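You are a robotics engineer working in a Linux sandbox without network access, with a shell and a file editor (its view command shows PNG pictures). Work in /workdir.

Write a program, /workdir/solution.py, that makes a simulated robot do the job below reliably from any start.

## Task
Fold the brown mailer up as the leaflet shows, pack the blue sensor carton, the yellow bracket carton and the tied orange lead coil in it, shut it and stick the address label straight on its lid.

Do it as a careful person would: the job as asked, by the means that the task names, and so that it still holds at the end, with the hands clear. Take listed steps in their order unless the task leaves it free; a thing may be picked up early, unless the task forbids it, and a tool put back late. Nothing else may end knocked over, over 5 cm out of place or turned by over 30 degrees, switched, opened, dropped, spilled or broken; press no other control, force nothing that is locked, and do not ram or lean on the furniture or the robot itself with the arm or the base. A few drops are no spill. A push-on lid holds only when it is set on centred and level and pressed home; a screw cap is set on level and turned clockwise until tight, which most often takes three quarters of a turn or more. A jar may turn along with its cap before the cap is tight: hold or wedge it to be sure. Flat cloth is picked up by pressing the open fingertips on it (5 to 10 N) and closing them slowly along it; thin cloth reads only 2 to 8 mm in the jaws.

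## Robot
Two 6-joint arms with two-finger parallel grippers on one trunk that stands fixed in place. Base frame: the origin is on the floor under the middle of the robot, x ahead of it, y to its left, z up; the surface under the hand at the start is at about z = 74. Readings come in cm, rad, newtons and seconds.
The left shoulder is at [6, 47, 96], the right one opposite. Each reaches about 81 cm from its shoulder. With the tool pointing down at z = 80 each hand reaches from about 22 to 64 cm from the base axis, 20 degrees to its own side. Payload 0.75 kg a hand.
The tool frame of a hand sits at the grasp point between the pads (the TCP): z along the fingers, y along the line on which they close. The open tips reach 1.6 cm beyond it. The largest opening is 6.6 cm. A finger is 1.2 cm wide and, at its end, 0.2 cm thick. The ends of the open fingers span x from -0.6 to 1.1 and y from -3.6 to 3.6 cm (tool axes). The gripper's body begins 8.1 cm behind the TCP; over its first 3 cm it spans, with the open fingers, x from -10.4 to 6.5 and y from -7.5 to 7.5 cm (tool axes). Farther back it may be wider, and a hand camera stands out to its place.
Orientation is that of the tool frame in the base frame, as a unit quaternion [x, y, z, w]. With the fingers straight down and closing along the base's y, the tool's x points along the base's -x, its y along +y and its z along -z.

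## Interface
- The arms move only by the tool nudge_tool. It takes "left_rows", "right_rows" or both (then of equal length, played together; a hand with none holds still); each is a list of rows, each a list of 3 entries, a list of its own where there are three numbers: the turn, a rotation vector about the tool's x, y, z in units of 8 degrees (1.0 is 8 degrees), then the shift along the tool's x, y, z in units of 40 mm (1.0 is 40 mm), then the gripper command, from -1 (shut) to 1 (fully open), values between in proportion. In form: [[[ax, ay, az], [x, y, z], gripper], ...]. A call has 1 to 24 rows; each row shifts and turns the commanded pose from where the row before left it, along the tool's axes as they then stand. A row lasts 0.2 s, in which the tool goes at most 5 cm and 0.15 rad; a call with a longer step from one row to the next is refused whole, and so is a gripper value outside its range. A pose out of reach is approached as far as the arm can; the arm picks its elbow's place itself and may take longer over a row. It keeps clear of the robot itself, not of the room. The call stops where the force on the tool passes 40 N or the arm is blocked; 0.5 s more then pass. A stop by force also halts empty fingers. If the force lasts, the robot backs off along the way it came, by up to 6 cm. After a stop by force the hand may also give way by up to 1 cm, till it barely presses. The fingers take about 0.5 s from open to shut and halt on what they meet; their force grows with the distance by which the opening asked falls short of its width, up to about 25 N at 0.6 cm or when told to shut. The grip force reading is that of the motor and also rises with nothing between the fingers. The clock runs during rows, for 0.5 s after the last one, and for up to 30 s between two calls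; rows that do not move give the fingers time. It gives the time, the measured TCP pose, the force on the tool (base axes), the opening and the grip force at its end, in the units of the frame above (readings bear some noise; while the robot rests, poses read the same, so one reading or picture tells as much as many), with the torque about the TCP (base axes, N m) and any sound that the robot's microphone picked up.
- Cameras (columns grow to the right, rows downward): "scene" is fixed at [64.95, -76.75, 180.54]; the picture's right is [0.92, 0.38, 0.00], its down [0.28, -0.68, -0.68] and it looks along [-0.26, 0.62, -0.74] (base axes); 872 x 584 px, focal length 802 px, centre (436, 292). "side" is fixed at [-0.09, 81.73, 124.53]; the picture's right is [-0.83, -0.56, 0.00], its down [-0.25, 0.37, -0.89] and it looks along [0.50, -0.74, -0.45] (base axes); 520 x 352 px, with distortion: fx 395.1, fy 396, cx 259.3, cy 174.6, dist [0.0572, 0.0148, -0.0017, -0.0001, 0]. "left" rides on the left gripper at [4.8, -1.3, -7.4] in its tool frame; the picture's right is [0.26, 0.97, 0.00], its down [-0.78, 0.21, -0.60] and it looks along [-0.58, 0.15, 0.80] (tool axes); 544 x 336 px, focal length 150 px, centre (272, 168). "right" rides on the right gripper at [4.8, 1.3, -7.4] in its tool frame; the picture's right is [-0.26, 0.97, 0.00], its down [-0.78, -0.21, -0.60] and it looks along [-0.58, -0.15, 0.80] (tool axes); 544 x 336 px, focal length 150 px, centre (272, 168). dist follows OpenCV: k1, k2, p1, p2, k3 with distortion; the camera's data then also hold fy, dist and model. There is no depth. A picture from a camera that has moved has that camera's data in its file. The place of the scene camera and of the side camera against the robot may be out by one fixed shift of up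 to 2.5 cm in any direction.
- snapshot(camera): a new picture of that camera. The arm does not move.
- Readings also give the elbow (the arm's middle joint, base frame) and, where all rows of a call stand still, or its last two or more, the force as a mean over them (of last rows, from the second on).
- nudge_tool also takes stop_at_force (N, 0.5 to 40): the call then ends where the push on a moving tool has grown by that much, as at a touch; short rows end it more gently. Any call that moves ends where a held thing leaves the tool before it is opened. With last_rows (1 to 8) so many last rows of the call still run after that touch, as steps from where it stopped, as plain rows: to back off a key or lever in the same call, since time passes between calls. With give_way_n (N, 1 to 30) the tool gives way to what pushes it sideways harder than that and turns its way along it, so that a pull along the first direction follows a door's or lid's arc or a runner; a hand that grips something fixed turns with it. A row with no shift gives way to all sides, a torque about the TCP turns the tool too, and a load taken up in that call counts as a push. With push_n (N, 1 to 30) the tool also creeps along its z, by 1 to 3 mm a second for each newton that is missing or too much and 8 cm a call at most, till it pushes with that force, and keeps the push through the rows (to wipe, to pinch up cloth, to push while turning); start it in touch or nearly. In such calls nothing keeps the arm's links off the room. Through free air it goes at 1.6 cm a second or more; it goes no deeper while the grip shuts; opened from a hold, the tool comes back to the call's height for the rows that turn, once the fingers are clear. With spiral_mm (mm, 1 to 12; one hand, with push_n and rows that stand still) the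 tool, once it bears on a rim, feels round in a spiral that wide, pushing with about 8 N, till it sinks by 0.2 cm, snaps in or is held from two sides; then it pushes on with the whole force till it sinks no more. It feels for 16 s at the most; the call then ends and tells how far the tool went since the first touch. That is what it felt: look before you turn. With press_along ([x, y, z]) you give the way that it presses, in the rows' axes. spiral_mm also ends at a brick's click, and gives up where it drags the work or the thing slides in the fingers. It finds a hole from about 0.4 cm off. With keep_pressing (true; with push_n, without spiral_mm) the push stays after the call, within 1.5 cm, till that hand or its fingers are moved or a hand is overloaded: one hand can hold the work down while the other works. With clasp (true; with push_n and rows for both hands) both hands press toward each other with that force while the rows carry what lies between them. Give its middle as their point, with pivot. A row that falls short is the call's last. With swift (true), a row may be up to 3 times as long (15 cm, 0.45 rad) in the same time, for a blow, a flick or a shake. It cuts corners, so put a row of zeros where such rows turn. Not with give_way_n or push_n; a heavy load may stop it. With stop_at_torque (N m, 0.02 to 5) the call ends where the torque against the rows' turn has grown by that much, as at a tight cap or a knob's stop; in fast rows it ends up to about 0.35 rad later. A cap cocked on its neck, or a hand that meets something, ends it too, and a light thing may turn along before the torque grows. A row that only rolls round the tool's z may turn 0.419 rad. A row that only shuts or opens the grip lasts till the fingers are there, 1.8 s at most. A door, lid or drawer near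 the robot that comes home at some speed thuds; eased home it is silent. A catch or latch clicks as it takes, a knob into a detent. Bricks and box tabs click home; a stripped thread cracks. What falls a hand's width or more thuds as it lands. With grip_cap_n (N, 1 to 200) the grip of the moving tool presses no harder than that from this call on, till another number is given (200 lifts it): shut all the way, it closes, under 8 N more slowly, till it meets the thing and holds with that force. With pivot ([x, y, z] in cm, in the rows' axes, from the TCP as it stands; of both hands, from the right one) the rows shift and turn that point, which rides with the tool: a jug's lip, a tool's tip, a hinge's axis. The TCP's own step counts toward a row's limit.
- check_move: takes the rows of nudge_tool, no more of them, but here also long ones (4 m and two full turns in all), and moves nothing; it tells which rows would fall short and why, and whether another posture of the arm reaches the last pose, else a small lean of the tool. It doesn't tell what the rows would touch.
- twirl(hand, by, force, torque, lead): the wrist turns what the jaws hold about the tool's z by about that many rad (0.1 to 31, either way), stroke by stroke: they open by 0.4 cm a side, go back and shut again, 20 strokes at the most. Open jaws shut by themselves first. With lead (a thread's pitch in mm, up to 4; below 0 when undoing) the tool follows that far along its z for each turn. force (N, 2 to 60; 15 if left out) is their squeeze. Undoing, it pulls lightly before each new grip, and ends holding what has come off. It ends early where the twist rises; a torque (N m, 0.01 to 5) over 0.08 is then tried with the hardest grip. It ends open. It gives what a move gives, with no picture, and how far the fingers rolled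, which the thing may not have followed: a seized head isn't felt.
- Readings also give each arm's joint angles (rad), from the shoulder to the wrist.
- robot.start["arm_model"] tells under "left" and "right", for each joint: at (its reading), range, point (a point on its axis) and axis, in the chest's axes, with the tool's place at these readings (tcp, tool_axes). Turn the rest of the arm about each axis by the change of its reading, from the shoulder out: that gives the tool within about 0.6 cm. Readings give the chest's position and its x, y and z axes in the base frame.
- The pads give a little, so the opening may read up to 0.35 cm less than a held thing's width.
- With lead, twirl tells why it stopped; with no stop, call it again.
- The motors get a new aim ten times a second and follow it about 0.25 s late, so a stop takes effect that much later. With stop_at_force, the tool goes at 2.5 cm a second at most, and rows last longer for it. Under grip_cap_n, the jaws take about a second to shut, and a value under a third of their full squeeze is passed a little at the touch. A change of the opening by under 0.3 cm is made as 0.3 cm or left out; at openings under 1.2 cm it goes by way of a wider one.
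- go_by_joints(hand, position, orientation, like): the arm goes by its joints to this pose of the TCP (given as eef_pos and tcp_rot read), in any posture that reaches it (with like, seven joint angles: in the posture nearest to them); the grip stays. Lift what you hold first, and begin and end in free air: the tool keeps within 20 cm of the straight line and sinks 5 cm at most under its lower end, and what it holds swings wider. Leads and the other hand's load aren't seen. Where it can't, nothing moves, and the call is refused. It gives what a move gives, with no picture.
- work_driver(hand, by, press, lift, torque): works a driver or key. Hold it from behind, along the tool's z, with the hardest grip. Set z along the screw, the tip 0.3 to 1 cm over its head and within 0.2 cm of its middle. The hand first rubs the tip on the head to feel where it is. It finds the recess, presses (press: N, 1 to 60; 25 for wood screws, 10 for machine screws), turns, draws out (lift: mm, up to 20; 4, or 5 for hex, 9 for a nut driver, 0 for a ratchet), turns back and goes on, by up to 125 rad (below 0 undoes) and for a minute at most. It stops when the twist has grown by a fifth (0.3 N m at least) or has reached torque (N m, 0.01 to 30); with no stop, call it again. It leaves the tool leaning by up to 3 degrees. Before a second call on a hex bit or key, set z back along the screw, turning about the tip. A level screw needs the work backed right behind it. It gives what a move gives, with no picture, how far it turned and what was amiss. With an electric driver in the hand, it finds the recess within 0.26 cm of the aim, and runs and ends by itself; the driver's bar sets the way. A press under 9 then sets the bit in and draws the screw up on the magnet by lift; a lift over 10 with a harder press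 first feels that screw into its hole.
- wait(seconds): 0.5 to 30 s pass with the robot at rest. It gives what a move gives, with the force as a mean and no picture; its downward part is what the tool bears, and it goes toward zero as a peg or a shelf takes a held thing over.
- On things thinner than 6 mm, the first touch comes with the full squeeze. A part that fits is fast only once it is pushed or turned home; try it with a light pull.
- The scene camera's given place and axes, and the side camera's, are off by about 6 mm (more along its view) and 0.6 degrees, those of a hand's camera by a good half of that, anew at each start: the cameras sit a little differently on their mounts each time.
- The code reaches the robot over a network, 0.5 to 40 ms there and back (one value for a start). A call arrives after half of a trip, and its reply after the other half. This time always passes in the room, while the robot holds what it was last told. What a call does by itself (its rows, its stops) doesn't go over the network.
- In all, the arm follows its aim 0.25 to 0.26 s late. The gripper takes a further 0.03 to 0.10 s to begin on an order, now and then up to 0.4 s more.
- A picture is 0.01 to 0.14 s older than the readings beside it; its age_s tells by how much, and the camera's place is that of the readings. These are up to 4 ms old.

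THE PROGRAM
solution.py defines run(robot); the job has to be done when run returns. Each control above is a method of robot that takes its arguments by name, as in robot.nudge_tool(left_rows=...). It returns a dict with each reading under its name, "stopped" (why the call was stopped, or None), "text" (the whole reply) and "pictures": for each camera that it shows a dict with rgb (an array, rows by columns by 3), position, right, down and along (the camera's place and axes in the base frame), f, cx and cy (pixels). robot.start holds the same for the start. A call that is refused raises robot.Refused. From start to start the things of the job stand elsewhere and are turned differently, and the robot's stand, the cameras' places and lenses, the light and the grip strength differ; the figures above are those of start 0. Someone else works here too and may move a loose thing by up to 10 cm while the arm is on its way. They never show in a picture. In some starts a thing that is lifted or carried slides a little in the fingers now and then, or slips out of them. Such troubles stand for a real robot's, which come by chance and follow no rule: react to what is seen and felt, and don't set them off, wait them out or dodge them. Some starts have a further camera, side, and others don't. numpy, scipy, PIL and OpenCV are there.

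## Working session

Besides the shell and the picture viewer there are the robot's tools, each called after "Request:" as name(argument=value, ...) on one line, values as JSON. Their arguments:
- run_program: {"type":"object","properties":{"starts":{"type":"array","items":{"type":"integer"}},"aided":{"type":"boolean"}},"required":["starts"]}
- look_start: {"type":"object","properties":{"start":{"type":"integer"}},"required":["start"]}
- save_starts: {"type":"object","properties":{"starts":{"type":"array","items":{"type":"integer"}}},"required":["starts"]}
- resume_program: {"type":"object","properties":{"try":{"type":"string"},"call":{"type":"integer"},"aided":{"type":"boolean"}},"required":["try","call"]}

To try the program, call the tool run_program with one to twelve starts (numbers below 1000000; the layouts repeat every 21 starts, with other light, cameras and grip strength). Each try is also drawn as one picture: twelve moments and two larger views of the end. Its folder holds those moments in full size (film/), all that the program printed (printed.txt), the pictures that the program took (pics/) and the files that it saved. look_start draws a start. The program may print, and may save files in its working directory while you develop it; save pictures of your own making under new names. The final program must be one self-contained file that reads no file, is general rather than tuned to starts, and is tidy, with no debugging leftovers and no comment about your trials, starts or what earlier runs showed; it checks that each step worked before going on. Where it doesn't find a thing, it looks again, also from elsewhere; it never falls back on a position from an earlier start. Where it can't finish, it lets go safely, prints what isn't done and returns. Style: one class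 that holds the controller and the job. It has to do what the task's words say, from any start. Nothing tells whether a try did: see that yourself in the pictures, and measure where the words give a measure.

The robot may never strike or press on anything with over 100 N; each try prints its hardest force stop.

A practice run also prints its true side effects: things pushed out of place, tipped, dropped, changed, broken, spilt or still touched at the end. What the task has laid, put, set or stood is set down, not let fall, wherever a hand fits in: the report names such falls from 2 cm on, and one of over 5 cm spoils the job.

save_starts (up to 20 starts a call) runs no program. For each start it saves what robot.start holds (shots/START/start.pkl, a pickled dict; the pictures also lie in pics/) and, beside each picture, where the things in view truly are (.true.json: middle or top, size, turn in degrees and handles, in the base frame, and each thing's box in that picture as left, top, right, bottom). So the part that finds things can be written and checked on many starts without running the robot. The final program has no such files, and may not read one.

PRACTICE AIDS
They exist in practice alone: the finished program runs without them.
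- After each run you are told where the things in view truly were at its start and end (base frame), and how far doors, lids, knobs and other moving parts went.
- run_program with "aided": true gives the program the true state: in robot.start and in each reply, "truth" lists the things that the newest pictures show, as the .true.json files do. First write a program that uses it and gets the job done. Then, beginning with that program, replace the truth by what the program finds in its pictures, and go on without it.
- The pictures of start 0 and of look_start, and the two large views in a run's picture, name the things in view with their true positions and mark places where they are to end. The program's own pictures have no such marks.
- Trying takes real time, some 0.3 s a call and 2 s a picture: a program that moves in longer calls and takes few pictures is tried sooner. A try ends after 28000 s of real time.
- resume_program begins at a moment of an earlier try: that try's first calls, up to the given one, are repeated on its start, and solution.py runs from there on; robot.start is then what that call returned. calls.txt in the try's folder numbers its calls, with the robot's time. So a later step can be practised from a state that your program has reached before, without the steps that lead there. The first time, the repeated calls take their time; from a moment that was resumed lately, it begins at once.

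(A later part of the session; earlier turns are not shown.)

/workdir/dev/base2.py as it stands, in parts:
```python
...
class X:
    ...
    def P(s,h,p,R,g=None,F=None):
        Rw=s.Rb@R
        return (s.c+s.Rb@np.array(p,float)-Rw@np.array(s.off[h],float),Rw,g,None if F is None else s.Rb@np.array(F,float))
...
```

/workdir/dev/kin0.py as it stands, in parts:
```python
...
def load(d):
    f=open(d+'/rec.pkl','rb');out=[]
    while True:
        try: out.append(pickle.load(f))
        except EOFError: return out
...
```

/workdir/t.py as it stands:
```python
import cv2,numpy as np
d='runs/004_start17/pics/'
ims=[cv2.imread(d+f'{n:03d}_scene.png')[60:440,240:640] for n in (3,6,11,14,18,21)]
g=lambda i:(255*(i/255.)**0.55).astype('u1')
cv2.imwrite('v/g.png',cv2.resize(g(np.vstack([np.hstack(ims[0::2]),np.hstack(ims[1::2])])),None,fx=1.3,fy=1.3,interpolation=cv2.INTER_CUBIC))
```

```bash
cd /workdir; ls; ls dev; ls runs | tail -20; cat dev/base3.py
```

```text
dev
geo.py
pics
runs
sheet.py
shots
solution.py
start0
summ.py
t.py
v
base0.py
base1.py
base2.py
base3.py
camfit.pkl
e1.py
e10.py
e2.py
e3.py
e4.py
e5.py
e6.py
e7.py
e8.py
e9.py
fitflat.py
id.pkl
id1.py
kin0.py
prim0.py
t.py
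t2.py
t3.py
003_start2
004_start17
005_start17
006_start17
007_start17
007_start7
008_start17
009_start17
010_start17
011_start17
012_start17
013_start17
014_start17
015_start17
016_start17
017_start17
import numpy as np, cv2, pickle, time
from scipy.spatial.transform import Rotation as Rot
np.set_printoptions(precision=2,suppress=True,linewidth=160)
LOG=open('log.txt','w')
def print(*a):
    LOG.write(' '.join(str(x) for x in a)+'\n');LOG.flush()
class Rec:
    def __init__(s,r):
        s._r=r;s.start=r.start;s.Refused=r.Refused;s._f=open('rec.pkl','wb');s._put('start',{},r.start);s.n=0
    def _put(s,n,kw,out):
        o={k:v for k,v in out.items() if k!='pictures'}
        pickle.dump((n,kw,o),s._f);s._f.flush()
    def __getattr__(s,n):
        def f(**kw):
            out=getattr(s._r,n)(**kw);s._put(n,kw,out);s.n+=1;return out
        return f
def unit(v):
    v=np.asarray(v,float);return v/np.linalg.norm(v)
def frame(z,y):
    z=unit(z);y=unit(np.asarray(y,float)-z*np.dot(y,z));return np.column_stack([np.cross(y,z),y,z])
def rz(a): c,s=np.cos(a),np.sin(a);return np.array([[c,-s,0],[s,c,0],[0,0,1.]])
def ry(a): c,s=np.cos(a),np.sin(a);return np.array([[c,0,s],[0,1.,0],[-s,0,c]])
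def Rz(d): return rz(np.radians(d))
def lean(az,t):
    a,t=np.radians([az,t]);return np.array([np.cos(a)*np.sin(t),np.sin(a)*np.sin(t),-np.cos(t)])
KP=np.array([43,265,227,78,37,10.4]);UP=np.array([0,0,1.])
def fk(h,q):
    p=np.array([6,47 if h=='left' else -47,96.]);R=rz(q[0]);P=[p,p];A=[R[:,2],R[:,1]]
    R=R@ry(q[1]);p=p+R@[5.955,0,30];P.append(p);A.append(R[:,1])
    R=R@ry(q[2]);p=p+R[:,2]*30;P.append(p);A.append(R[:,2])
    R=R@rz(q[3]);P.append(p);A.append(R[:,1])
    R=R@ry(q[4]);P.append(p);A.append(R[:,2])
    p=p+R[:,2]*19.97;R=R@rz(q[5]);A=np.array(A)
    return p,R,np.vstack([np.cross(A,p-np.array(P)).T/100,A.T])
def ik(h,p,R,q):
    q=q.copy()
    for i in range(30):
        a,A,J=fk(h,q);e=np.r_[(p-a)/100,Rot.from_matrix(R@A.T).as_rotvec()]
        if np.abs(e).max()<1e-5:break
        d=np.linalg.solve(J.T@J+1e-6*np.eye(6),J.T@e);q+=d*min(1,.3/np.abs(d).max())
    return q
def friction(h,q):
    s=np.sin;a=q[1]+q[2];p,R,_=fk(h,q);r=(R[0,2]*np.cos(q[0])+R[1,2]*np.sin(q[0]))*.72
    el=.3*s(a)*11.5+r;sh=el+19*(.3*s(q[1])+.06*np.cos(q[1]))
    return np.array([5.5,.2+2*abs(sh),6+.8*abs(el),2,2.2,5])*1e-3
class X:
    """way = dict(p=tip point, R, gap, F, k=which fingertip (-1,0,1)) in box frame"""
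    def __init__(s,robot):
        s.r=Rec(robot);s.last=robot.start;s.cmd={};s.des={};s.dir={};s.lag={};s.dq={};s.db={}
        for h in('left','right'):
            s.dq[h]=np.zeros(6);s.db[h]=np.zeros(3);s.cmd[h]=s.read(h);s.dir[h]=np.zeros(6)
            s.lag[h]=np.zeros((2,6))
            s.des[h]=(*s.pose(h),min(6.6,s.last[h+'_finger_gap']),np.zeros(3))
    def read(s,h):
        return np.array(s.last[h+'_eef_pos'],float),Rot.from_quat(s.last[h+'_tcp_rot']).as_matrix()
    def q(s,h):
        q=np.array(s.last[h+'_joint angles'])[[0,1,3,4,5,6]]*([-1,1,1,-1,1,-1] if h=='left' else 1)
        return ik(h,*s.read(h),q)
    def pose(s,h):
        p,R,_=fk(h,s.q(h)+s.dq[h]);return p+s.db[h],R
    def sync(s,h): s.des[h]=(*s.pose(h),*s.des[h][2:])
    def path(s,h,ways,step,n):
        out=[]
        for w in ways:
            p0,R0,g0,F0=s.des[h];k=w.get('k',0);off=lambda g:np.array([0,k*max(g,0)/2,1.6])
            R=s.Rb@w['R'] if w.get('R') is not None else R0;g=w.get('gap',g0);F=s.Rb@np.array(w['F'],float) if 'F' in w else F0
            a=p0+R0@off(g0);b=s.c+s.Rb@np.array(w['p'],float) if 'p' in w else a
            rv=Rot.from_matrix(R0.T@R).as_rotvec()
            N=max(w.get('n',n),int(np.ceil(np.linalg.norm(b-a)/w.get('step',step))),int(np.ceil(np.linalg.norm(rv)/.11)),int(np.ceil(abs(g-g0)/1.7)))
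            for t in np.arange(1,N+1)/N:
                Q=R0@Rot.from_rotvec(rv*t).as_matrix();gt=g0+(g-g0)*t;out.append((a+(b-a)*t-Q@off(gt),Q,gt,F0+(F-F0)*t))
            s.des[h]=out[-1]
        return out
    def go(s,step=3.0,n=1,tag='',learn=True,**kw):
        paths={h:s.path(h,w if isinstance(w,list) else [w],step,n) for h,w in [(h,kw.pop(h)) for h in('left','right') if h in kw]}
        N=max(map(len,paths.values()))
        paths={h:[P[min(len(P)-1,int((i+1)*len(P)/N-1e-9))] for i in range(N)] for h,P in paths.items()}
        cm={};info={}
        for h,P in paths.items():
            q=s.q(h);ref=q.copy();cm[h]=[(*s.cmd[h],0)];run=np.zeros(6)
            for p,R,g,F in P:
                q=ik(h,p-s.db[h],R,q+s.dq[h])-s.dq[h];d=q-ref;m=np.abs(d)>.001
                if np.linalg.norm(fk(h,q+s.dq[h])[0]+s.db[h]-p)>.05: raise Exception(f'unreachable {tag} {h} {p}')
                nd=np.where(m,np.sign(d),s.dir[h]);run=np.where(nd==s.dir[h],run,0)+np.where(m,np.abs(d),0);s.dir[h]=nd;ref[m]=q[m]
                o=np.where(nd>0,s.lag[h][0],np.where(nd<0,s.lag[h][1],s.lag[h].mean(0)));fr=nd*friction(h,q);o=o+fr
                qc=q+o+fk(h,q)[2][:3].T@F/KP;cm[h].append((*fk(h,qc)[:2],g))
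            info[h]=(qc-fr,run)
        rows={h:[] for h in cm};at={h:[] for h in cm}
        for i in range(N):
            rv={h:Rot.from_matrix(c[i][1].T@c[i+1][1]).as_rotvec() for h,c in cm.items()}
            m=int(max(max(np.linalg.norm(c[i+1][0]-c[i][0])/4.8,np.linalg.norm(rv[h])/.145) for h,c in cm.items()))+1
            for h,c in cm.items():
                d=(c[i+1][0]-c[i][0])/m;R=c[i][1]
                for j in range(m):
                    rows[h].append([list(rv[h]/m/np.radians(8)),list(R.T@d/4),float(np.clip(c[i+1][2]/3.3-1,-1,1))]);R=R@Rot.from_rotvec(rv[h]/m).as_matrix();at[h].append((c[i][0]+d*(j+1),R))
        for i in range(0,len(rows[h]),24):
            s.last=s.r.nudge_tool(**{h+'_rows':r[i:i+24] for h,r in rows.items()},**kw)
            for h in rows: s.cmd[h]=at[h][i:i+24][-1]
            if s.last['stopped'] or any('reach' in k for k in s.last):
                print('!!!',s.last['stopped'],[(k,v) for k,v in s.last.items() if 'reach' in k]);learn=False
                for h in rows: s.cmd[h]=s.read(h);s.des[h]=(*s.pose(h),s.des[h][2],np.zeros(3))
                break
        for h in rows:
            if learn and not s.des[h][3].any():
                qc,run=info[h];e=qc-s.q(h)
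                for j in range(6):
                    if run[j]>.01:
                        k=0 if s.dir[h][j]>0 else 1;d=np.clip(e[j]-s.lag[h][k,j],-.01,.01);s.lag[h][k,j]+=.6*d;s.lag[h][1-k,j]+=.3*d
        s.rep(rows,tag);return s.last
    def to(s,h,p=None,R=None,step=3.,n=1,tag='',learn=True,**w):
        if p is not None:w['p']=p
        return s.go(**{h:dict(R=R,**w)},step=step,n=n,tag=tag,learn=learn)
    def truth(s,r,tag=''):
        th={t['name']:t for t in r.get('truth',[])}
        if 'brown mailer' in th:
            m=th['brown mailer'];s.c=np.array([*m['centre'][:2],74.0]);s.Rb=Rz(m['yaw'])
            print('  #%d'%s.r.n,tag,m['centre'],m['yaw'],m['tilt'],{n[13:]:round(t['now']) for n,t in th.items() if abs(t.get('now',0))>1})
    def snap(s,*cams,tag=''):
        for c in cams or ('scene',): s.truth(s.r.snapshot(camera=c),tag)
    def tip(s,h,k=0):
        p,R=s.pose(h);return s.Rb.T@(p+R@np.array([0,k*s.last[h+'_finger_gap']/2,1.6])-s.c)
    def rep(s,hs,tag):
        for h in hs:
            p,R=s.pose(h);c=s.des[h][0];snd=[v for k,v in s.last.items() if 'sound' in k or 'hear' in k]
            if tag or snd: print(f"{s.r.n} {tag:6s} t={s.last['time']:.0f} {h[0]} tip{s.tip(h)} err{s.Rb.T@(p-c)} F{np.round(s.Rb.T@np.array(s.last[h+'_force']))} gap {s.last[h+'_finger_gap']}",snd or '')
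    def hold(s,h,p,R,N=18,z=.3):
        s.to(h,[p[0],p[1],z+5],R,gap=0,F=[0,0,0]);s.to(h,[p[0],p[1],z+.8],step=2)
        s.to(h,[p[0],p[1],z-.2],step=.5,learn=False);s.sync(h);s.to(h,F=[0,0,-N],n=2,tag='hold')
    def lift(s,h,z=8):
        s.sync(h);t=s.tip(h);s.go(**{h:[dict(F=[0,0,0],n=2),dict(p=[t[0],t[1],z])]})
    def poke(s,h,e,n,L,th,lam=20,k=1,F=11,gap=6.6):
        e=np.array([*e,0.]);n=np.array([*n,0.]);az=np.degrees(np.arctan2(-n[1],-n[0]));R=frame(lean(az,lam),n*k)
        s.to(h,e+n*1.2+UP*4,R,gap=gap,F=[0,0,0],k=k);s.to(h,e+n*1.0+UP*.8,step=1.5,k=k)
        for z in (0,-.25,-.5):
            s.to(h,e+n*1.0+UP*z,k=k,learn=False,step=.5)
            if s.tip(h,k)[2]>z+.13 and s.last[h+'_force'][2]>6:break
        z=s.tip(h,k)[2]+.03
        s.go(**{h:[dict(p=e+n*1.+UP*z,k=k,n=2),dict(p=e+n*.2+UP*z,k=k,n=3)]},learn=False)
        for d in np.arange(-.1,-1,-.25):
            s.to(h,e+n*d+UP*z,k=k,learn=False,n=2)
            if (s.tip(h,k)-e)@n>d+.2:break
        c=s.tip(h,k);print('   poke contact',c-e,'z',z);side=np.cross(UP,n);fl=0
        oh='left' if h=='right' else 'right';F0=s.Rb.T@s.des[oh][3]
        s.sync(h);s.go(**{h:dict(F=-F*n,k=k),oh:dict(F=F0+.6*F*n)},n=2);o=s.tip(h,k)-n*L
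        for i in range(14):
            t=s.tip(h,k)-o;a=np.arctan2(t[2],t@n);r=np.hypot(t[2],t@n);f=s.Rb.T@s.last[h+'_force'];d=lambda a:np.cos(a)*n+np.sin(a)*UP
            print('    ang %.0f rad %.2f lat %.2f Fr %.1f Fl %.1f Ft %.1f'%(np.degrees(a),r-L,t@side,f@d(a),f@side,f@d(a+1.57)))
            if np.degrees(a)>th-6 or r<L-.8:break
            fl=np.clip(fl+.5*(f@side),-5,5);s.sync(h);da=min(np.radians(12 if a<.35 else 20),np.radians(th)-a)
            s.go(**{h:[dict(p=o+side*(t@side)+r*d(a+da*j/4),k=k,F=-F*d(a+da*j/4)+fl*side) for j in(1,2,3,4)],oh:dict(F=F0+.6*F*n*np.cos(a+da))},learn=False)
        s.sync(h);t=s.tip(h,k)
        s.go(**{h:[dict(F=[0,0,0],n=2),dict(p=t+n*3.5+UP*.3,k=k,step=1.5)],oh:[dict(F=F0,n=2),dict(n=3)]})
def SIDE(sg,l): return frame(lean(90+90*sg,l),[-1,0,0])
def cal17(b):
    b.db['left']=b.Rb@np.array([.45,0,-.15])
    for h in b.des:b.sync(h)
def Ru(d): return Rot.from_rotvec([np.radians(d),0,0]).as_matrix()
def onback(u,r,th,off=0):
    return np.array([0,5.65,.15])+Ru(th)@[u,r,off]
```

```bash
cd /workdir; cat dev/e10.py; echo ------; cat dev/fitflat.py; echo -----; cat dev/t.py; echo ----; cat sheet.py
```

```text
def run(robot):
    b=X(robot);b.truth(robot.start);cal17(b);h='left'
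    b.hold('right',[7,18.6],frame(lean(150,37),lean(150,90)),28)
    b.poke(h,[-13,18.6],[-1,0],4.8,80);b.snap(h,tag='poked')
    b.lift('right',5);b.snap(h);b.hold('right',[18,-1],SIDE(1,30),25)
    b.to(h,[-14.5,18.6,3],SIDE(-1,38),gap=0);b.to(h,[-13.5,18.6,1])
    W=[dict(p=[-11.8,18.6,1.2]),dict(p=[-10.8,18.6,3],R=SIDE(-1,50))]
    b.go(left=W,step=1,learn=False);b.snap('scene')
    def seg(L):
        b.go(left=[dict(p=onback(u,13,th,n),R=SIDE(-1,l)) for u,th,n,l in L],step=1.5,learn=False,tag='swing');b.snap('scene',tag=L[-1][1])
    seg([(-10,15,1,62),(-9.5,25,.5,70)])
    seg([(-9.2,t,0,70) for t in(40,55,70)])
    seg([(-9,t,0,65) for t in(85,100,115)])
    seg([(-8,130,0,55),(-7.5,145,0,45),(-7,160,0,38)])
    seg([(-7,170,0,36),(-7,177,0,36)])
    b.go(left=[dict(p=onback(-7,13,t),R=SIDE(-1,l)) for t,l in((160,38),(140,45),(120,55),(100,65),(75,70))],learn=False);b.to(h,onback(-18,13,75));b.snap('scene',tag='free')
    b.to(h,[-18,0,15],SIDE(-1,65));b.to(h,[-6,0,15]);
    for p in ([-6,8,15],[-6,12,13],[-6,14.5,10]):
        b.to(h,p,step=1.5,learn=False,tag='back');b.snap('scene',tag='back')
    b.to(h,[-6,11,14]);b.to(h,[-6,2,16]);b.snap('scene',tag='free')
------
from kin0 import *
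import cv2,json,sys
from scipy.optimize import least_squares
from scipy.ndimage import map_coordinates
HALF=[(0,-10.35),(.7,-10.65),(1,-11.36),(9,-11.36),(9,-11.2),(11.6,-11.0),(14,-9.6),(14,-6.3),(13.7,-5.9),(14,-5.65),(15.13,-5.65),(15.13,-5.35),(21.25,-5.05),(21.25,-4),(21.65,-3.8),(21.65,-2.2),(21.25,-2),(21.25,2),(21.65,2.2),(21.65,3.8),(21.25,4),(21.25,5.05),(15.13,5.35),(15.13,5.65),(14,5.65),(13.7,5.9),(14,6.3),(14,9.6),(11.6,11),(9,11.2),(8.3,11.55),(9.3,12),(10.4,12.9),(11.5,14.2),(12.4,15.8),(13,17.4),(13,20.2),(8.2,21.8),(8.2,22.42),(7.7,22.42),(7.7,26),(7.3,27.1),(6.1,27.7),(0,27.7)]
OUT=np.array(HALF+[(-u,v) for u,v in HALF[-2:0:-1]])
def samples(step=.4):
    P=[];N=[]
    for a,b in zip(OUT,np.roll(OUT,-1,0)):
        L=np.linalg.norm(b-a)
        if L<1.2: continue
        for t in np.arange(.3,L-.29,step): P.append(a+(b-a)*t/L);N.append([(b-a)[1]/L,-(b-a)[0]/L])
    return np.array(P),np.array(N)
SP,SN=samples()
def cam(f):
    j=json.load(open(f[:-4]+'.json'));R=np.array([j['right'],j['down'],j['along']]).T
    U,_,V=np.linalg.svd(R)
    return np.array(j['position']),U@V,j
def proj(P,p,R,j):
    X=(P-p)@R;z=np.maximum(X[:,2],.5)
    return np.c_[X[:,0]/z*j['f']+j['cx']-.5,X[:,1]/z*j['f']+j['cy']-.5],X[:,2]
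def fit(f,c,yaw):
    im=cv2.imread(f).astype('f4');p0,R0,j=cam(f)
    br=cv2.GaussianBlur(np.log((im[...,2]+20)/(im[...,0]+20)),(0,0),.8)
    dark=cv2.dilate((cv2.GaussianBlur(im.max(2),(0,0),1.5)<85).astype('u1'),np.ones((5,5)))
    Rb=rz(np.radians(yaw));W=np.c_[SP,SP[:,0]*0+.3]@Rb.T+c;Nw=np.c_[SN,SN[:,0]*0]@Rb.T
    away=((p0-W)*Nw).sum(1)>0;W[away,2]-=.15
    x=np.zeros(6);ap=lambda x:(p0+x[:3],Rot.from_rotvec(x[3:]).as_matrix()@R0)
    for rng in (22,16,10,6,4,3,3):
        p,R=ap(x);uv,z=proj(W,p,R,j);t=proj(W+.05*np.c_[-Nw[:,1],Nw[:,0],Nw[:,2]],p,R,j)[0]-uv
        n=np.c_[t[:,1],-t[:,0]];n/=np.linalg.norm(n,axis=1)[:,None]+1e-9;n*=np.sign((n*(proj(W+.05*Nw,p,R,j)[0]-uv)).sum(1))[:,None]
        s=np.arange(-rng-1,rng+1.01,.25);Q=uv[:,None]+n[:,None]*s[None,:,None]
        v=map_coordinates(br,[Q[...,1],Q[...,0]],order=1,mode='nearest');g=v[:,:-8]-v[:,8:]
        k=g.argmax(1);e=uv+n*s[4:-4][k][:,None]
        ok=(z>2)&(uv[:,0]>3)&(uv[:,0]<540)&(uv[:,1]>3)&(uv[:,1]<332)&(g.max(1)>.15)
        ok&=dark[np.clip(e[:,1].astype(int),0,335),np.clip(e[:,0].astype(int),0,543)]==0
        if ok.sum()<30: return None
        res=lambda x:np.r_[((proj(W[ok],*ap(x),j)[0]-e[ok])*n[ok]).sum(1),x[:3]*.3]
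        r=least_squares(res,x,loss='cauchy',f_scale=max(.5,rng/5));x=r.x
    return x,ok.sum(),np.median(np.abs(r.fun)),ap(x),j
if __name__=='__main__':
  out=[]
  for d,c,yaw in (('../runs/007_start17',[34.4,3.7,74],-70),('../runs/007_start7',[37.7,-5.7,74],-111)):
    rec=load(d);rec=[r for r in rec if r[0]!='start']
    for h in('left','right'):
        fs=sorted(glob.glob(d+f'/pics/*_{h}.png'))[1:];big=[rec[i][2] for i in range(0,len(rec),9)]
        for f,o in zip(fs,big):
            r=fit(f,np.array(c),yaw)
            if r is None or r[1]<90 or r[2]>.5: continue
            x,n,m,(p,R),j=r;p0,R0,_=cam(f);tp,tR=pose(o,h);tip=tp+tR[:,2]*1.6
            dtip=p+R@R0.T@(tip-p0)-tip
            print(d[-2:],h[0],n,'%.2f'%m,'tip',np.round(dtip,2),'rot',np.round(np.degrees(x[3:]),1),'tool',np.round(tR.T@np.degrees(x[3:]),1),'q',np.round(getq(o,h),1))
            out.append((d,h,f,getq(o,h),tp,tR,p0,R0,p,R,n))
  pickle.dump(out,open('camfit.pkl','wb'))
-----
from kin0 import *
from scipy.optimize import least_squares
D=pickle.load(open('camfit.pkl','rb'))
def chain(h,q):
    p=np.array([6,47 if h=='left' else -47,96.]);R=rz(q[0])@ry(q[1]);e=p+R@[L[0],0,L[1]];R2=R@ry(q[2]);w=e+R2[:,2]*30
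    return p,e,w
def grav(h,q):
    p,R,J=fk(h,q);s,e,w=chain(h,q);g=np.array([0,0,-1.]);A=J[3:].T
    ms=[((s+e)/2,8,2),((e+w)/2,7,3),(p-R[:,2]*11-R[:,0]*1,8,6)];O=[s,s,e,w,w,w]
    return np.array([sum(A[j]@np.cross(c-O[j],g*m)/100 for c,m,k in ms if j<k) for j in range(6)])
for d in sorted({x[0] for x in D}):
  rec=load(d)
  for h in('left','right'):
    S=[x for x in D if x[0]==d and x[1]==h]
    def res(x,mode,raw=False):
        out=[]
        for _,_,f,q,tp,tR,p0,R0,p,R,n in S:
            q=ik(h,tp,tR,q);cp=tR.T@(p0-tp);cR=tR.T@R0
            dq=x[:6].copy()
            if mode>=1: dq+=grav(h,q)*x[12:18]
            a,A,_=fk(h,q+dq)
            if mode>=2: a=a+x[18:21]
            P=a+A@(cp+x[6:9]);Q=A@Rot.from_rotvec(x[9:12]).as_matrix()@cR
            rv=Rot.from_matrix(R@Q.T).as_rotvec();lev=tp+tR[:,2]*1.6-p0
            out.append(np.r_[p-P+np.cross(rv,lev),np.degrees(rv)*.3])
        if raw: return np.array(out)
        return np.r_[np.ravel(out),x[:6]/.03*.1,x[6:9]/.4*.1,x[9:12]/.006*.1,x[12:18]/.01*.1,x[18:]/1*.1]
    for mode in(0,1,2):
        r=least_squares(res,np.zeros(21),args=(mode,),loss='soft_l1',f_scale=.15);e=res(r.x,mode,True)
        print(d[-2:],h,mode,'rms',np.round(np.sqrt((e**2).mean(0))/[1,1,1,.3,.3,.3],2),'dq',np.round(np.degrees(r.x[:6]),1),'cam',np.round(r.x[6:9],2),np.round(r.x[12:18]*1e3,0) if mode else '',np.round(r.x[18:],1) if mode>1 else '')
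import json
for s in range(0,21,3):
    d=pickle.load(open(f'../shots/{s}/start.pkl','rb'));o=[]
    for h in('left','right'):
        p,R=pose(d,h);c=d['pictures'][h];o+=[np.round(R.T@(c['position']-p),2),np.round(R.T@c['along'],2),c['f'],c['rgb'].shape[:2],'dist' in c]
    print(s,*o)
----
import sys,glob,cv2,numpy as np
# sheet.py run cam cols scale [crop x0,y0,x1,y1 | -] [from to]
run,cam,cols,sc=sys.argv[1],sys.argv[2],int(sys.argv[3]),float(sys.argv[4])
d=sorted(glob.glob(f'/workdir/runs/*'))[-1] if run=='last' else glob.glob(f'/workdir/runs/{run}*')[0]
fs=[f for f in sorted(glob.glob(d+'/pics/*.png')) if any(f.endswith('_'+c+'.png') for c in cam.split(','))]
num=lambda f:int(f.split('/')[-1].split('_')[0])
fs.sort(key=num)
if len(sys.argv)>6:
    if ',' in sys.argv[6]: fs=[f for f in fs if num(f) in map(int,sys.argv[6].split(','))]
    else: fs=[f for f in fs if int(sys.argv[6])<=num(f)<=(int(sys.argv[7]) if len(sys.argv)>7 else 1e9)]
else: fs=[f for f in fs if num(f)>0]
ims=[]
for f in fs:
    im=cv2.imread(f)
    if len(sys.argv)>5 and sys.argv[5]!='-':
        x0,y0,x1,y1=map(int,sys.argv[5].split(','));im=im[y0:y1,x0:x1]
    im=cv2.resize(im,None,fx=sc,fy=sc,interpolation=cv2.INTER_AREA if sc<1 else cv2.INTER_CUBIC)
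    if ims and im.shape!=ims[0].shape: im=cv2.resize(im,ims[0].shape[1::-1],interpolation=cv2.INTER_AREA)
    im=(255*(im/255.)**0.8).astype('u1')
    cv2.putText(im,f.split('/')[-1][:-4],(3,13),0,.45,(0,255,255),1);ims.append(im)
while len(ims)%cols: ims.append(ims[0]*0)
cv2.imwrite('/workdir/v/s.png',np.vstack([np.hstack(ims[i:i+cols]) for i in range(0,len(ims),cols)]))
print(d,len(fs))
```

View /workdir/start0/pics/000_scene.png

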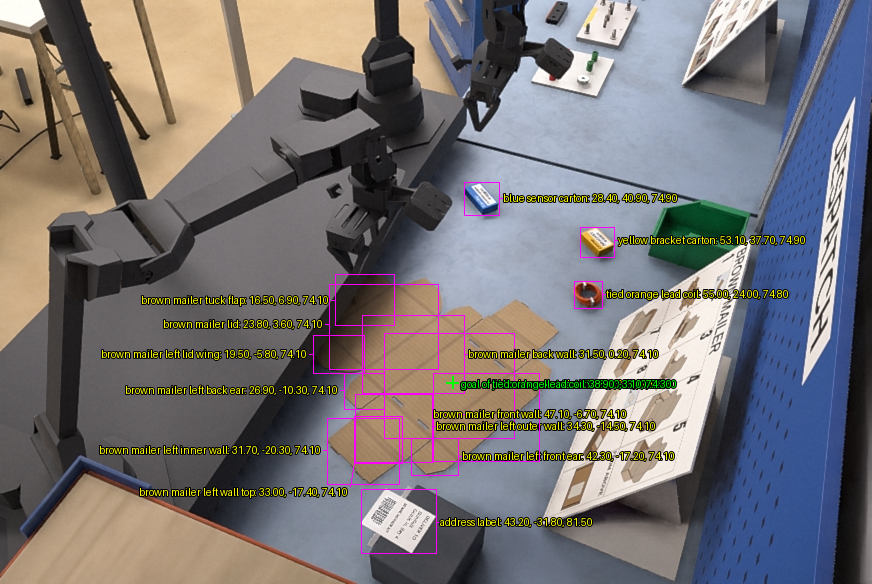

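```bash
cd /workdir; ls shots/20 shots/20/pics; cat shots/20/pics/*scene.true.json | head -c 6000; cat dev/kin0.py
```

```text
shots/20:
pics
start.pkl

shots/20/pics:
000_left.json
000_left.png
000_left.true.json
000_right.json
000_right.png
000_right.true.json
000_scene.json
000_scene.png
000_scene.true.json
000_side.json
000_side.png
000_side.true.json
{"time_s": 0.0, "things": [{"name": "brown mailer", "centre": [31.3, 0.2, 74.1], "size": [18.6, 11.3, 0.3], "yaw": -87.0, "tilt": 0, "foot_top_z": [74.0, 74.3], "box": [409, 289, 500, 359]}, {"name": "blue sensor carton", "centre": [35.0, 38.4, 74.9], "size": [7.4, 3.6, 1.8], "yaw": -115.0, "tilt": 0, "foot_top_z": [74.0, 75.8], "box": [294, 398, 336, 429]}, {"name": "brown mailer inside", "top": [31.7, 0.3, 74.3], "size": [14.2, 8.6], "yaw": -87.0}, {"name": "yellow bracket carton", "centre": [44.7, 23.5, 74.9], "size": [5.6, 3.6, 1.8], "yaw": 130.0, "tilt": 0, "foot_top_z": [74.0, 75.8], "box": [326, 336, 347, 361]}, {"name": "tied orange lead coil", "centre": [64.7, 34.0, 74.8], "size": [5.2, 5.2, 1.7], "yaw": -112.0, "tilt": 0, "foot_top_z": [74.0, 75.7], "box": [227, 322, 251, 339]}, {"name": "address label", "centre": [27.2, -33.1, 81.5], "size": [6.0, 8.0, 0.0], "yaw": -118.0, "tilt": 0, "foot_top_z": [81.5, 81.6], "box": [542, 221, 580, 247]}, {"name": "brown mailer back wall", "centre": [39.8, 0.7, 74.1], "moves": "turns", "axis": [0.06, -1.0, 0.0], "pivot": [36.9, 0.6, 74.1], "now": -0.0, "shut_open": [90.0, 0.0], "box": [389, 280, 459, 334]}, {"name": "brown mailer right back ear", "centre": [40.3, -10.8, 74.1], "handles": [[40.1, -12.7, 74.1]], "moves": "turns", "axis": [-1.0, -0.06, 0.0], "pivot": [40.4, -8.3, 74.1], "now": 0.0, "shut_open": [90.0, 0.0], "box": [441, 271, 471, 289]}, {"name": "brown mailer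 right outer wall", "centre": [32.0, -12.0, 74.1], "moves": "turns", "axis": [-1.0, -0.06, 0.0], "pivot": [31.8, -9.1, 74.1], "now": -0.0, "shut_open": [90.0, 0.0], "box": [461, 276, 515, 311]}, {"name": "brown mailer right wall top", "centre": [32.2, -15.2, 74.1], "moves": "turns", "axis": [-1.0, -0.06, 0.0], "pivot": [32.1, -14.9, 74.1], "now": 0.0, "shut_open": [90.0, 0.0], "box": [476, 275, 515, 296]}, {"name": "brown mailer front wall", "centre": [22.8, -0.2, 74.1], "moves": "turns", "axis": [-0.06, 1.0, 0.0], "pivot": [25.6, -0.1, 74.1], "now": 0.0, "shut_open": [90.0, 0.0], "box": [451, 311, 511, 362]}, {"name": "brown mailer right front ear", "centre": [23.5, -11.7, 74.1], "handles": [[24.0, -13.6, 74.1]], "moves": "turns", "axis": [-1.0, -0.06, 0.0], "pivot": [23.2, -9.2, 74.1], "now": -0.0, "shut_open": [90.0, 0.0], "box": [501, 300, 525, 317]}, {"name": "brown mailer lid", "centre": [48.2, 1.2, 74.1], "moves": "turns", "axis": [0.06, -1.0, 0.0], "pivot": [42.7, 0.9, 74.1], "now": -0.0, "shut_open": [90.0, 0.0], "box": [379, 262, 437, 320]}, {"name": "brown mailer right inner wall", "centre": [32.3, -18.4, 74.1], "handles": [[32.4, -20.5, 74.1]], "moves": "turns", "axis": [-1.0, -0.06, 0.0], "pivot": [32.2, -15.5, 74.1], "now": 0.0, "shut_open": [90.0, 0.0], "box": [478, 263, 528, 295]}, {"name": "brown mailer right lid wing", "centre": [48.9, -9.1, 74.1], "handles": [[50.2, -11.0, 74.1]], "moves": "turns", "axis": [-1.0, -0.06, 0.0], "pivot": [48.5, -7.0, 74.1], "now": 0.0, "shut_open": [90.0, 0.0], "box": [404, 256, 439, 281]}, {"name": "brown mailer left back ear", "centre": [39.0, 12.2, 74.1], "handles": [[38.5, 14.1, 74.1]], "moves": "turns", "axis": [1.0, 0.06, 0.0], "pivot": [39.4, 9.7, 74.1], "now": 0.0, "shut_open": [90.0, 0.0], "box": [380, 323, 408,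 347]}]}import numpy as np,pickle,glob
from scipy.spatial.transform import Rotation as Rot
np.set_printoptions(precision=3,suppress=True,linewidth=170)
def rz(a): c,s=np.cos(a),np.sin(a);return np.array([[c,-s,0],[s,c,0],[0,0,1.]])
def ry(a): c,s=np.cos(a),np.sin(a);return np.array([[c,0,s],[0,1.,0],[-s,0,c]])
L=[5.955,30.,30.,19.97]
def fk(h,q,L=L):
    p=np.array([6,47 if h=='left' else -47,96.]);R=rz(q[0]);P=[p,p];A=[R[:,2],R[:,1]]
    R=R@ry(q[1]);p=p+R@[L[0],0,L[1]];P.append(p);A.append(R[:,1])
    R=R@ry(q[2]);p=p+R@[0,0,L[2]];P.append(p);A.append(R[:,2])
    R=R@rz(q[3]);P.append(p);A.append(R[:,1])
    R=R@ry(q[4]);P.append(p);A.append(R[:,2])
    p=p+R[:,2]*L[3];R=R@rz(q[5])
    J=np.array([np.r_[np.cross(a,p-o)/100,a] for a,o in zip(A,P)]).T
    return p,R,J
def getq(o,h):
    q=np.array(o[h+'_joint angles'])[[0,1,3,4,5,6]]
    return q*([-1,1,1,-1,1,-1] if h=='left' else 1)
def ik(h,p,R,q):
    q=q.copy()
    for i in range(6):
        a,A,J=fk(h,q);q+=np.linalg.solve(J,np.r_[(p-a)/100,Rot.from_matrix(R@A.T).as_rotvec()])
    return q
def load(d):
    f=open(d+'/rec.pkl','rb');out=[]
    while True:
        try: out.append(pickle.load(f))
        except EOFError: return out
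def pose(o,h): return np.array(o[h+'_eef_pos']),Rot.from_quat(o[h+'_tcp_rot']).as_matrix()
```

```bash
cd /workdir/dev; cat > ortho.py <<'E'
import pickle,cv2,numpy as np,json,sys
def ortho(c,z=74.1,res=.4):
    X,Y=np.meshgrid(np.arange(90,0,-res),np.arange(64,-56,-res),indexing='ij')
    R=np.array([c['right'],c['down'],c['along']]).T;P=(np.dstack([X,Y,X*0+z])-c['position'])@R
    zz=np.maximum(P[...,2],1e-3)
    return cv2.remap(c['rgb'],(P[...,0]/zz*c['f']+c['cx']-.5).astype('f4'),(P[...,1]/zz*c['f']+c['cy']-.5).astype('f4'),cv2.INTER_LINEAR)
ims=[]
for s in range(21):
    d=pickle.load(open(f'../shots/{s}/start.pkl','rb'));o=ortho(d['pictures'][sys.argv[1]])[...,::-1].copy()
    for x in(20,40,60): cv2.line(o,(0,int((90-x)/.4)),(8,int((90-x)/.4)),(0,255,255),1)
    for y in(-20,0,20): cv2.line(o,(int((64-y)/.4),217),(int((64-y)/.4),225),(0,255,255),1)
    cv2.putText(o,str(s),(3,14),0,.5,(0,255,255),1);ims.append(o)
ims+=[ims[0]*0]*3
cv2.imwrite('../v/s.png',np.vstack([np.hstack(ims[i:i+6]) for i in range(0,24,6)]))
E
python3 ortho.py scene
```

```text
(no output)
```

View /workdir/v/s.png

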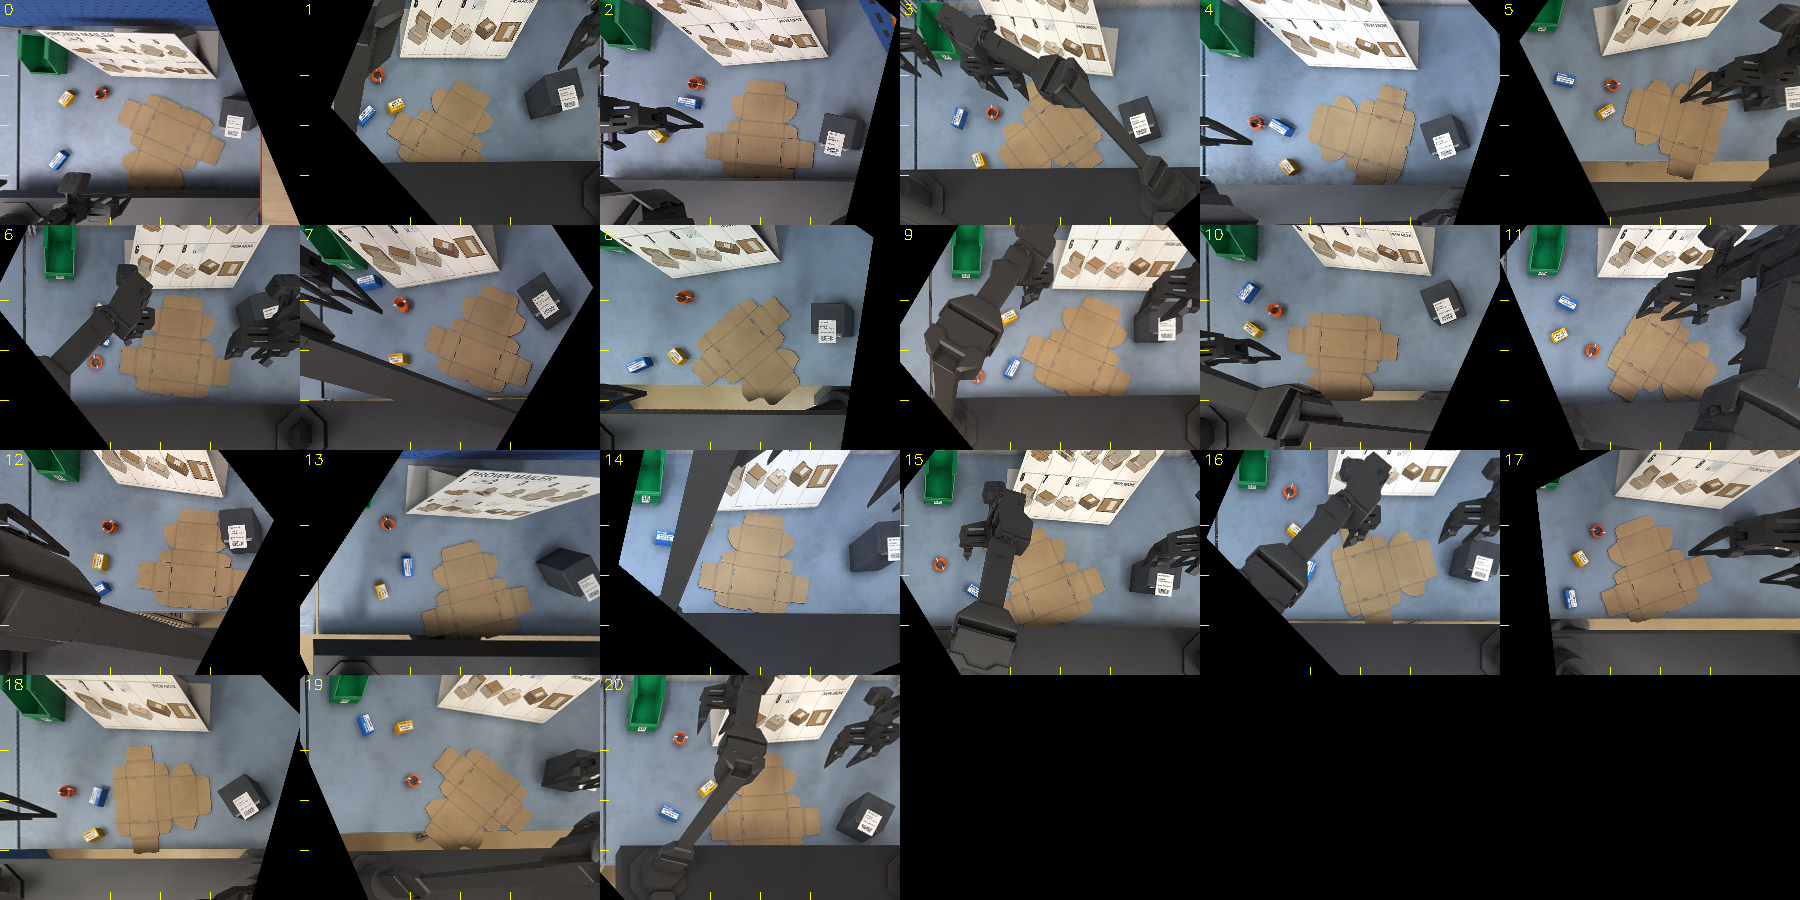

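```bash
cd /workdir/dev; cat > col.py <<'E'
import pickle,cv2,numpy as np
ims=[];H=np.zeros((200,200))
for s in range(21):
    d=pickle.load(open(f'../shots/{s}/start.pkl','rb'))
    for h in('left','right'):
        im=d['pictures'][h]['rgb'];x=np.log(cv2.GaussianBlur(im.astype('f4'),(0,0),1)+12)
        a=x[...,0]-x[...,2];b=x[...,1]-(x[...,0]+x[...,2])/2;m=im.max(2)>70
        H+=np.histogram2d(b[m],a[m],200,[[-.8,.8],[-1.6,2.4]])[0]
        if s in(0,4,8,9,13,19): ims.append(im[...,::-1])
H=cv2.applyColorMap((np.log1p(H)/np.log1p(H.max())*255).astype('u1'),cv2.COLORMAP_TURBO)[::-1];H=cv2.resize(H,(1632,400),interpolation=0)
for a in np.arange(-1.5,2.4,.25): cv2.putText(H,'%.2f'%a,(int((a+1.6)/4*1632)-16,395),0,.45,(255,255,255));cv2.line(H,(int((a+1.6)/4*1632),0),(int((a+1.6)/4*1632),380),(90,90,90))
for b in np.arange(-.6,.7,.2): cv2.putText(H,'%.1f'%b,(2,int(200-b*250)+4),0,.45,(255,255,255));cv2.line(H,(30,int(200-b*250)),(1632,int(200-b*250)),(90,90,90))
S=np.vstack([np.hstack(ims[i:i+4]) for i in range(0,12,4)]);S=cv2.resize(S,(1632,756),interpolation=cv2.INTER_AREA)
cv2.imwrite('../v/s.png',np.vstack([S,H]))
E
python3 col.py
```

```text
(no output)
```

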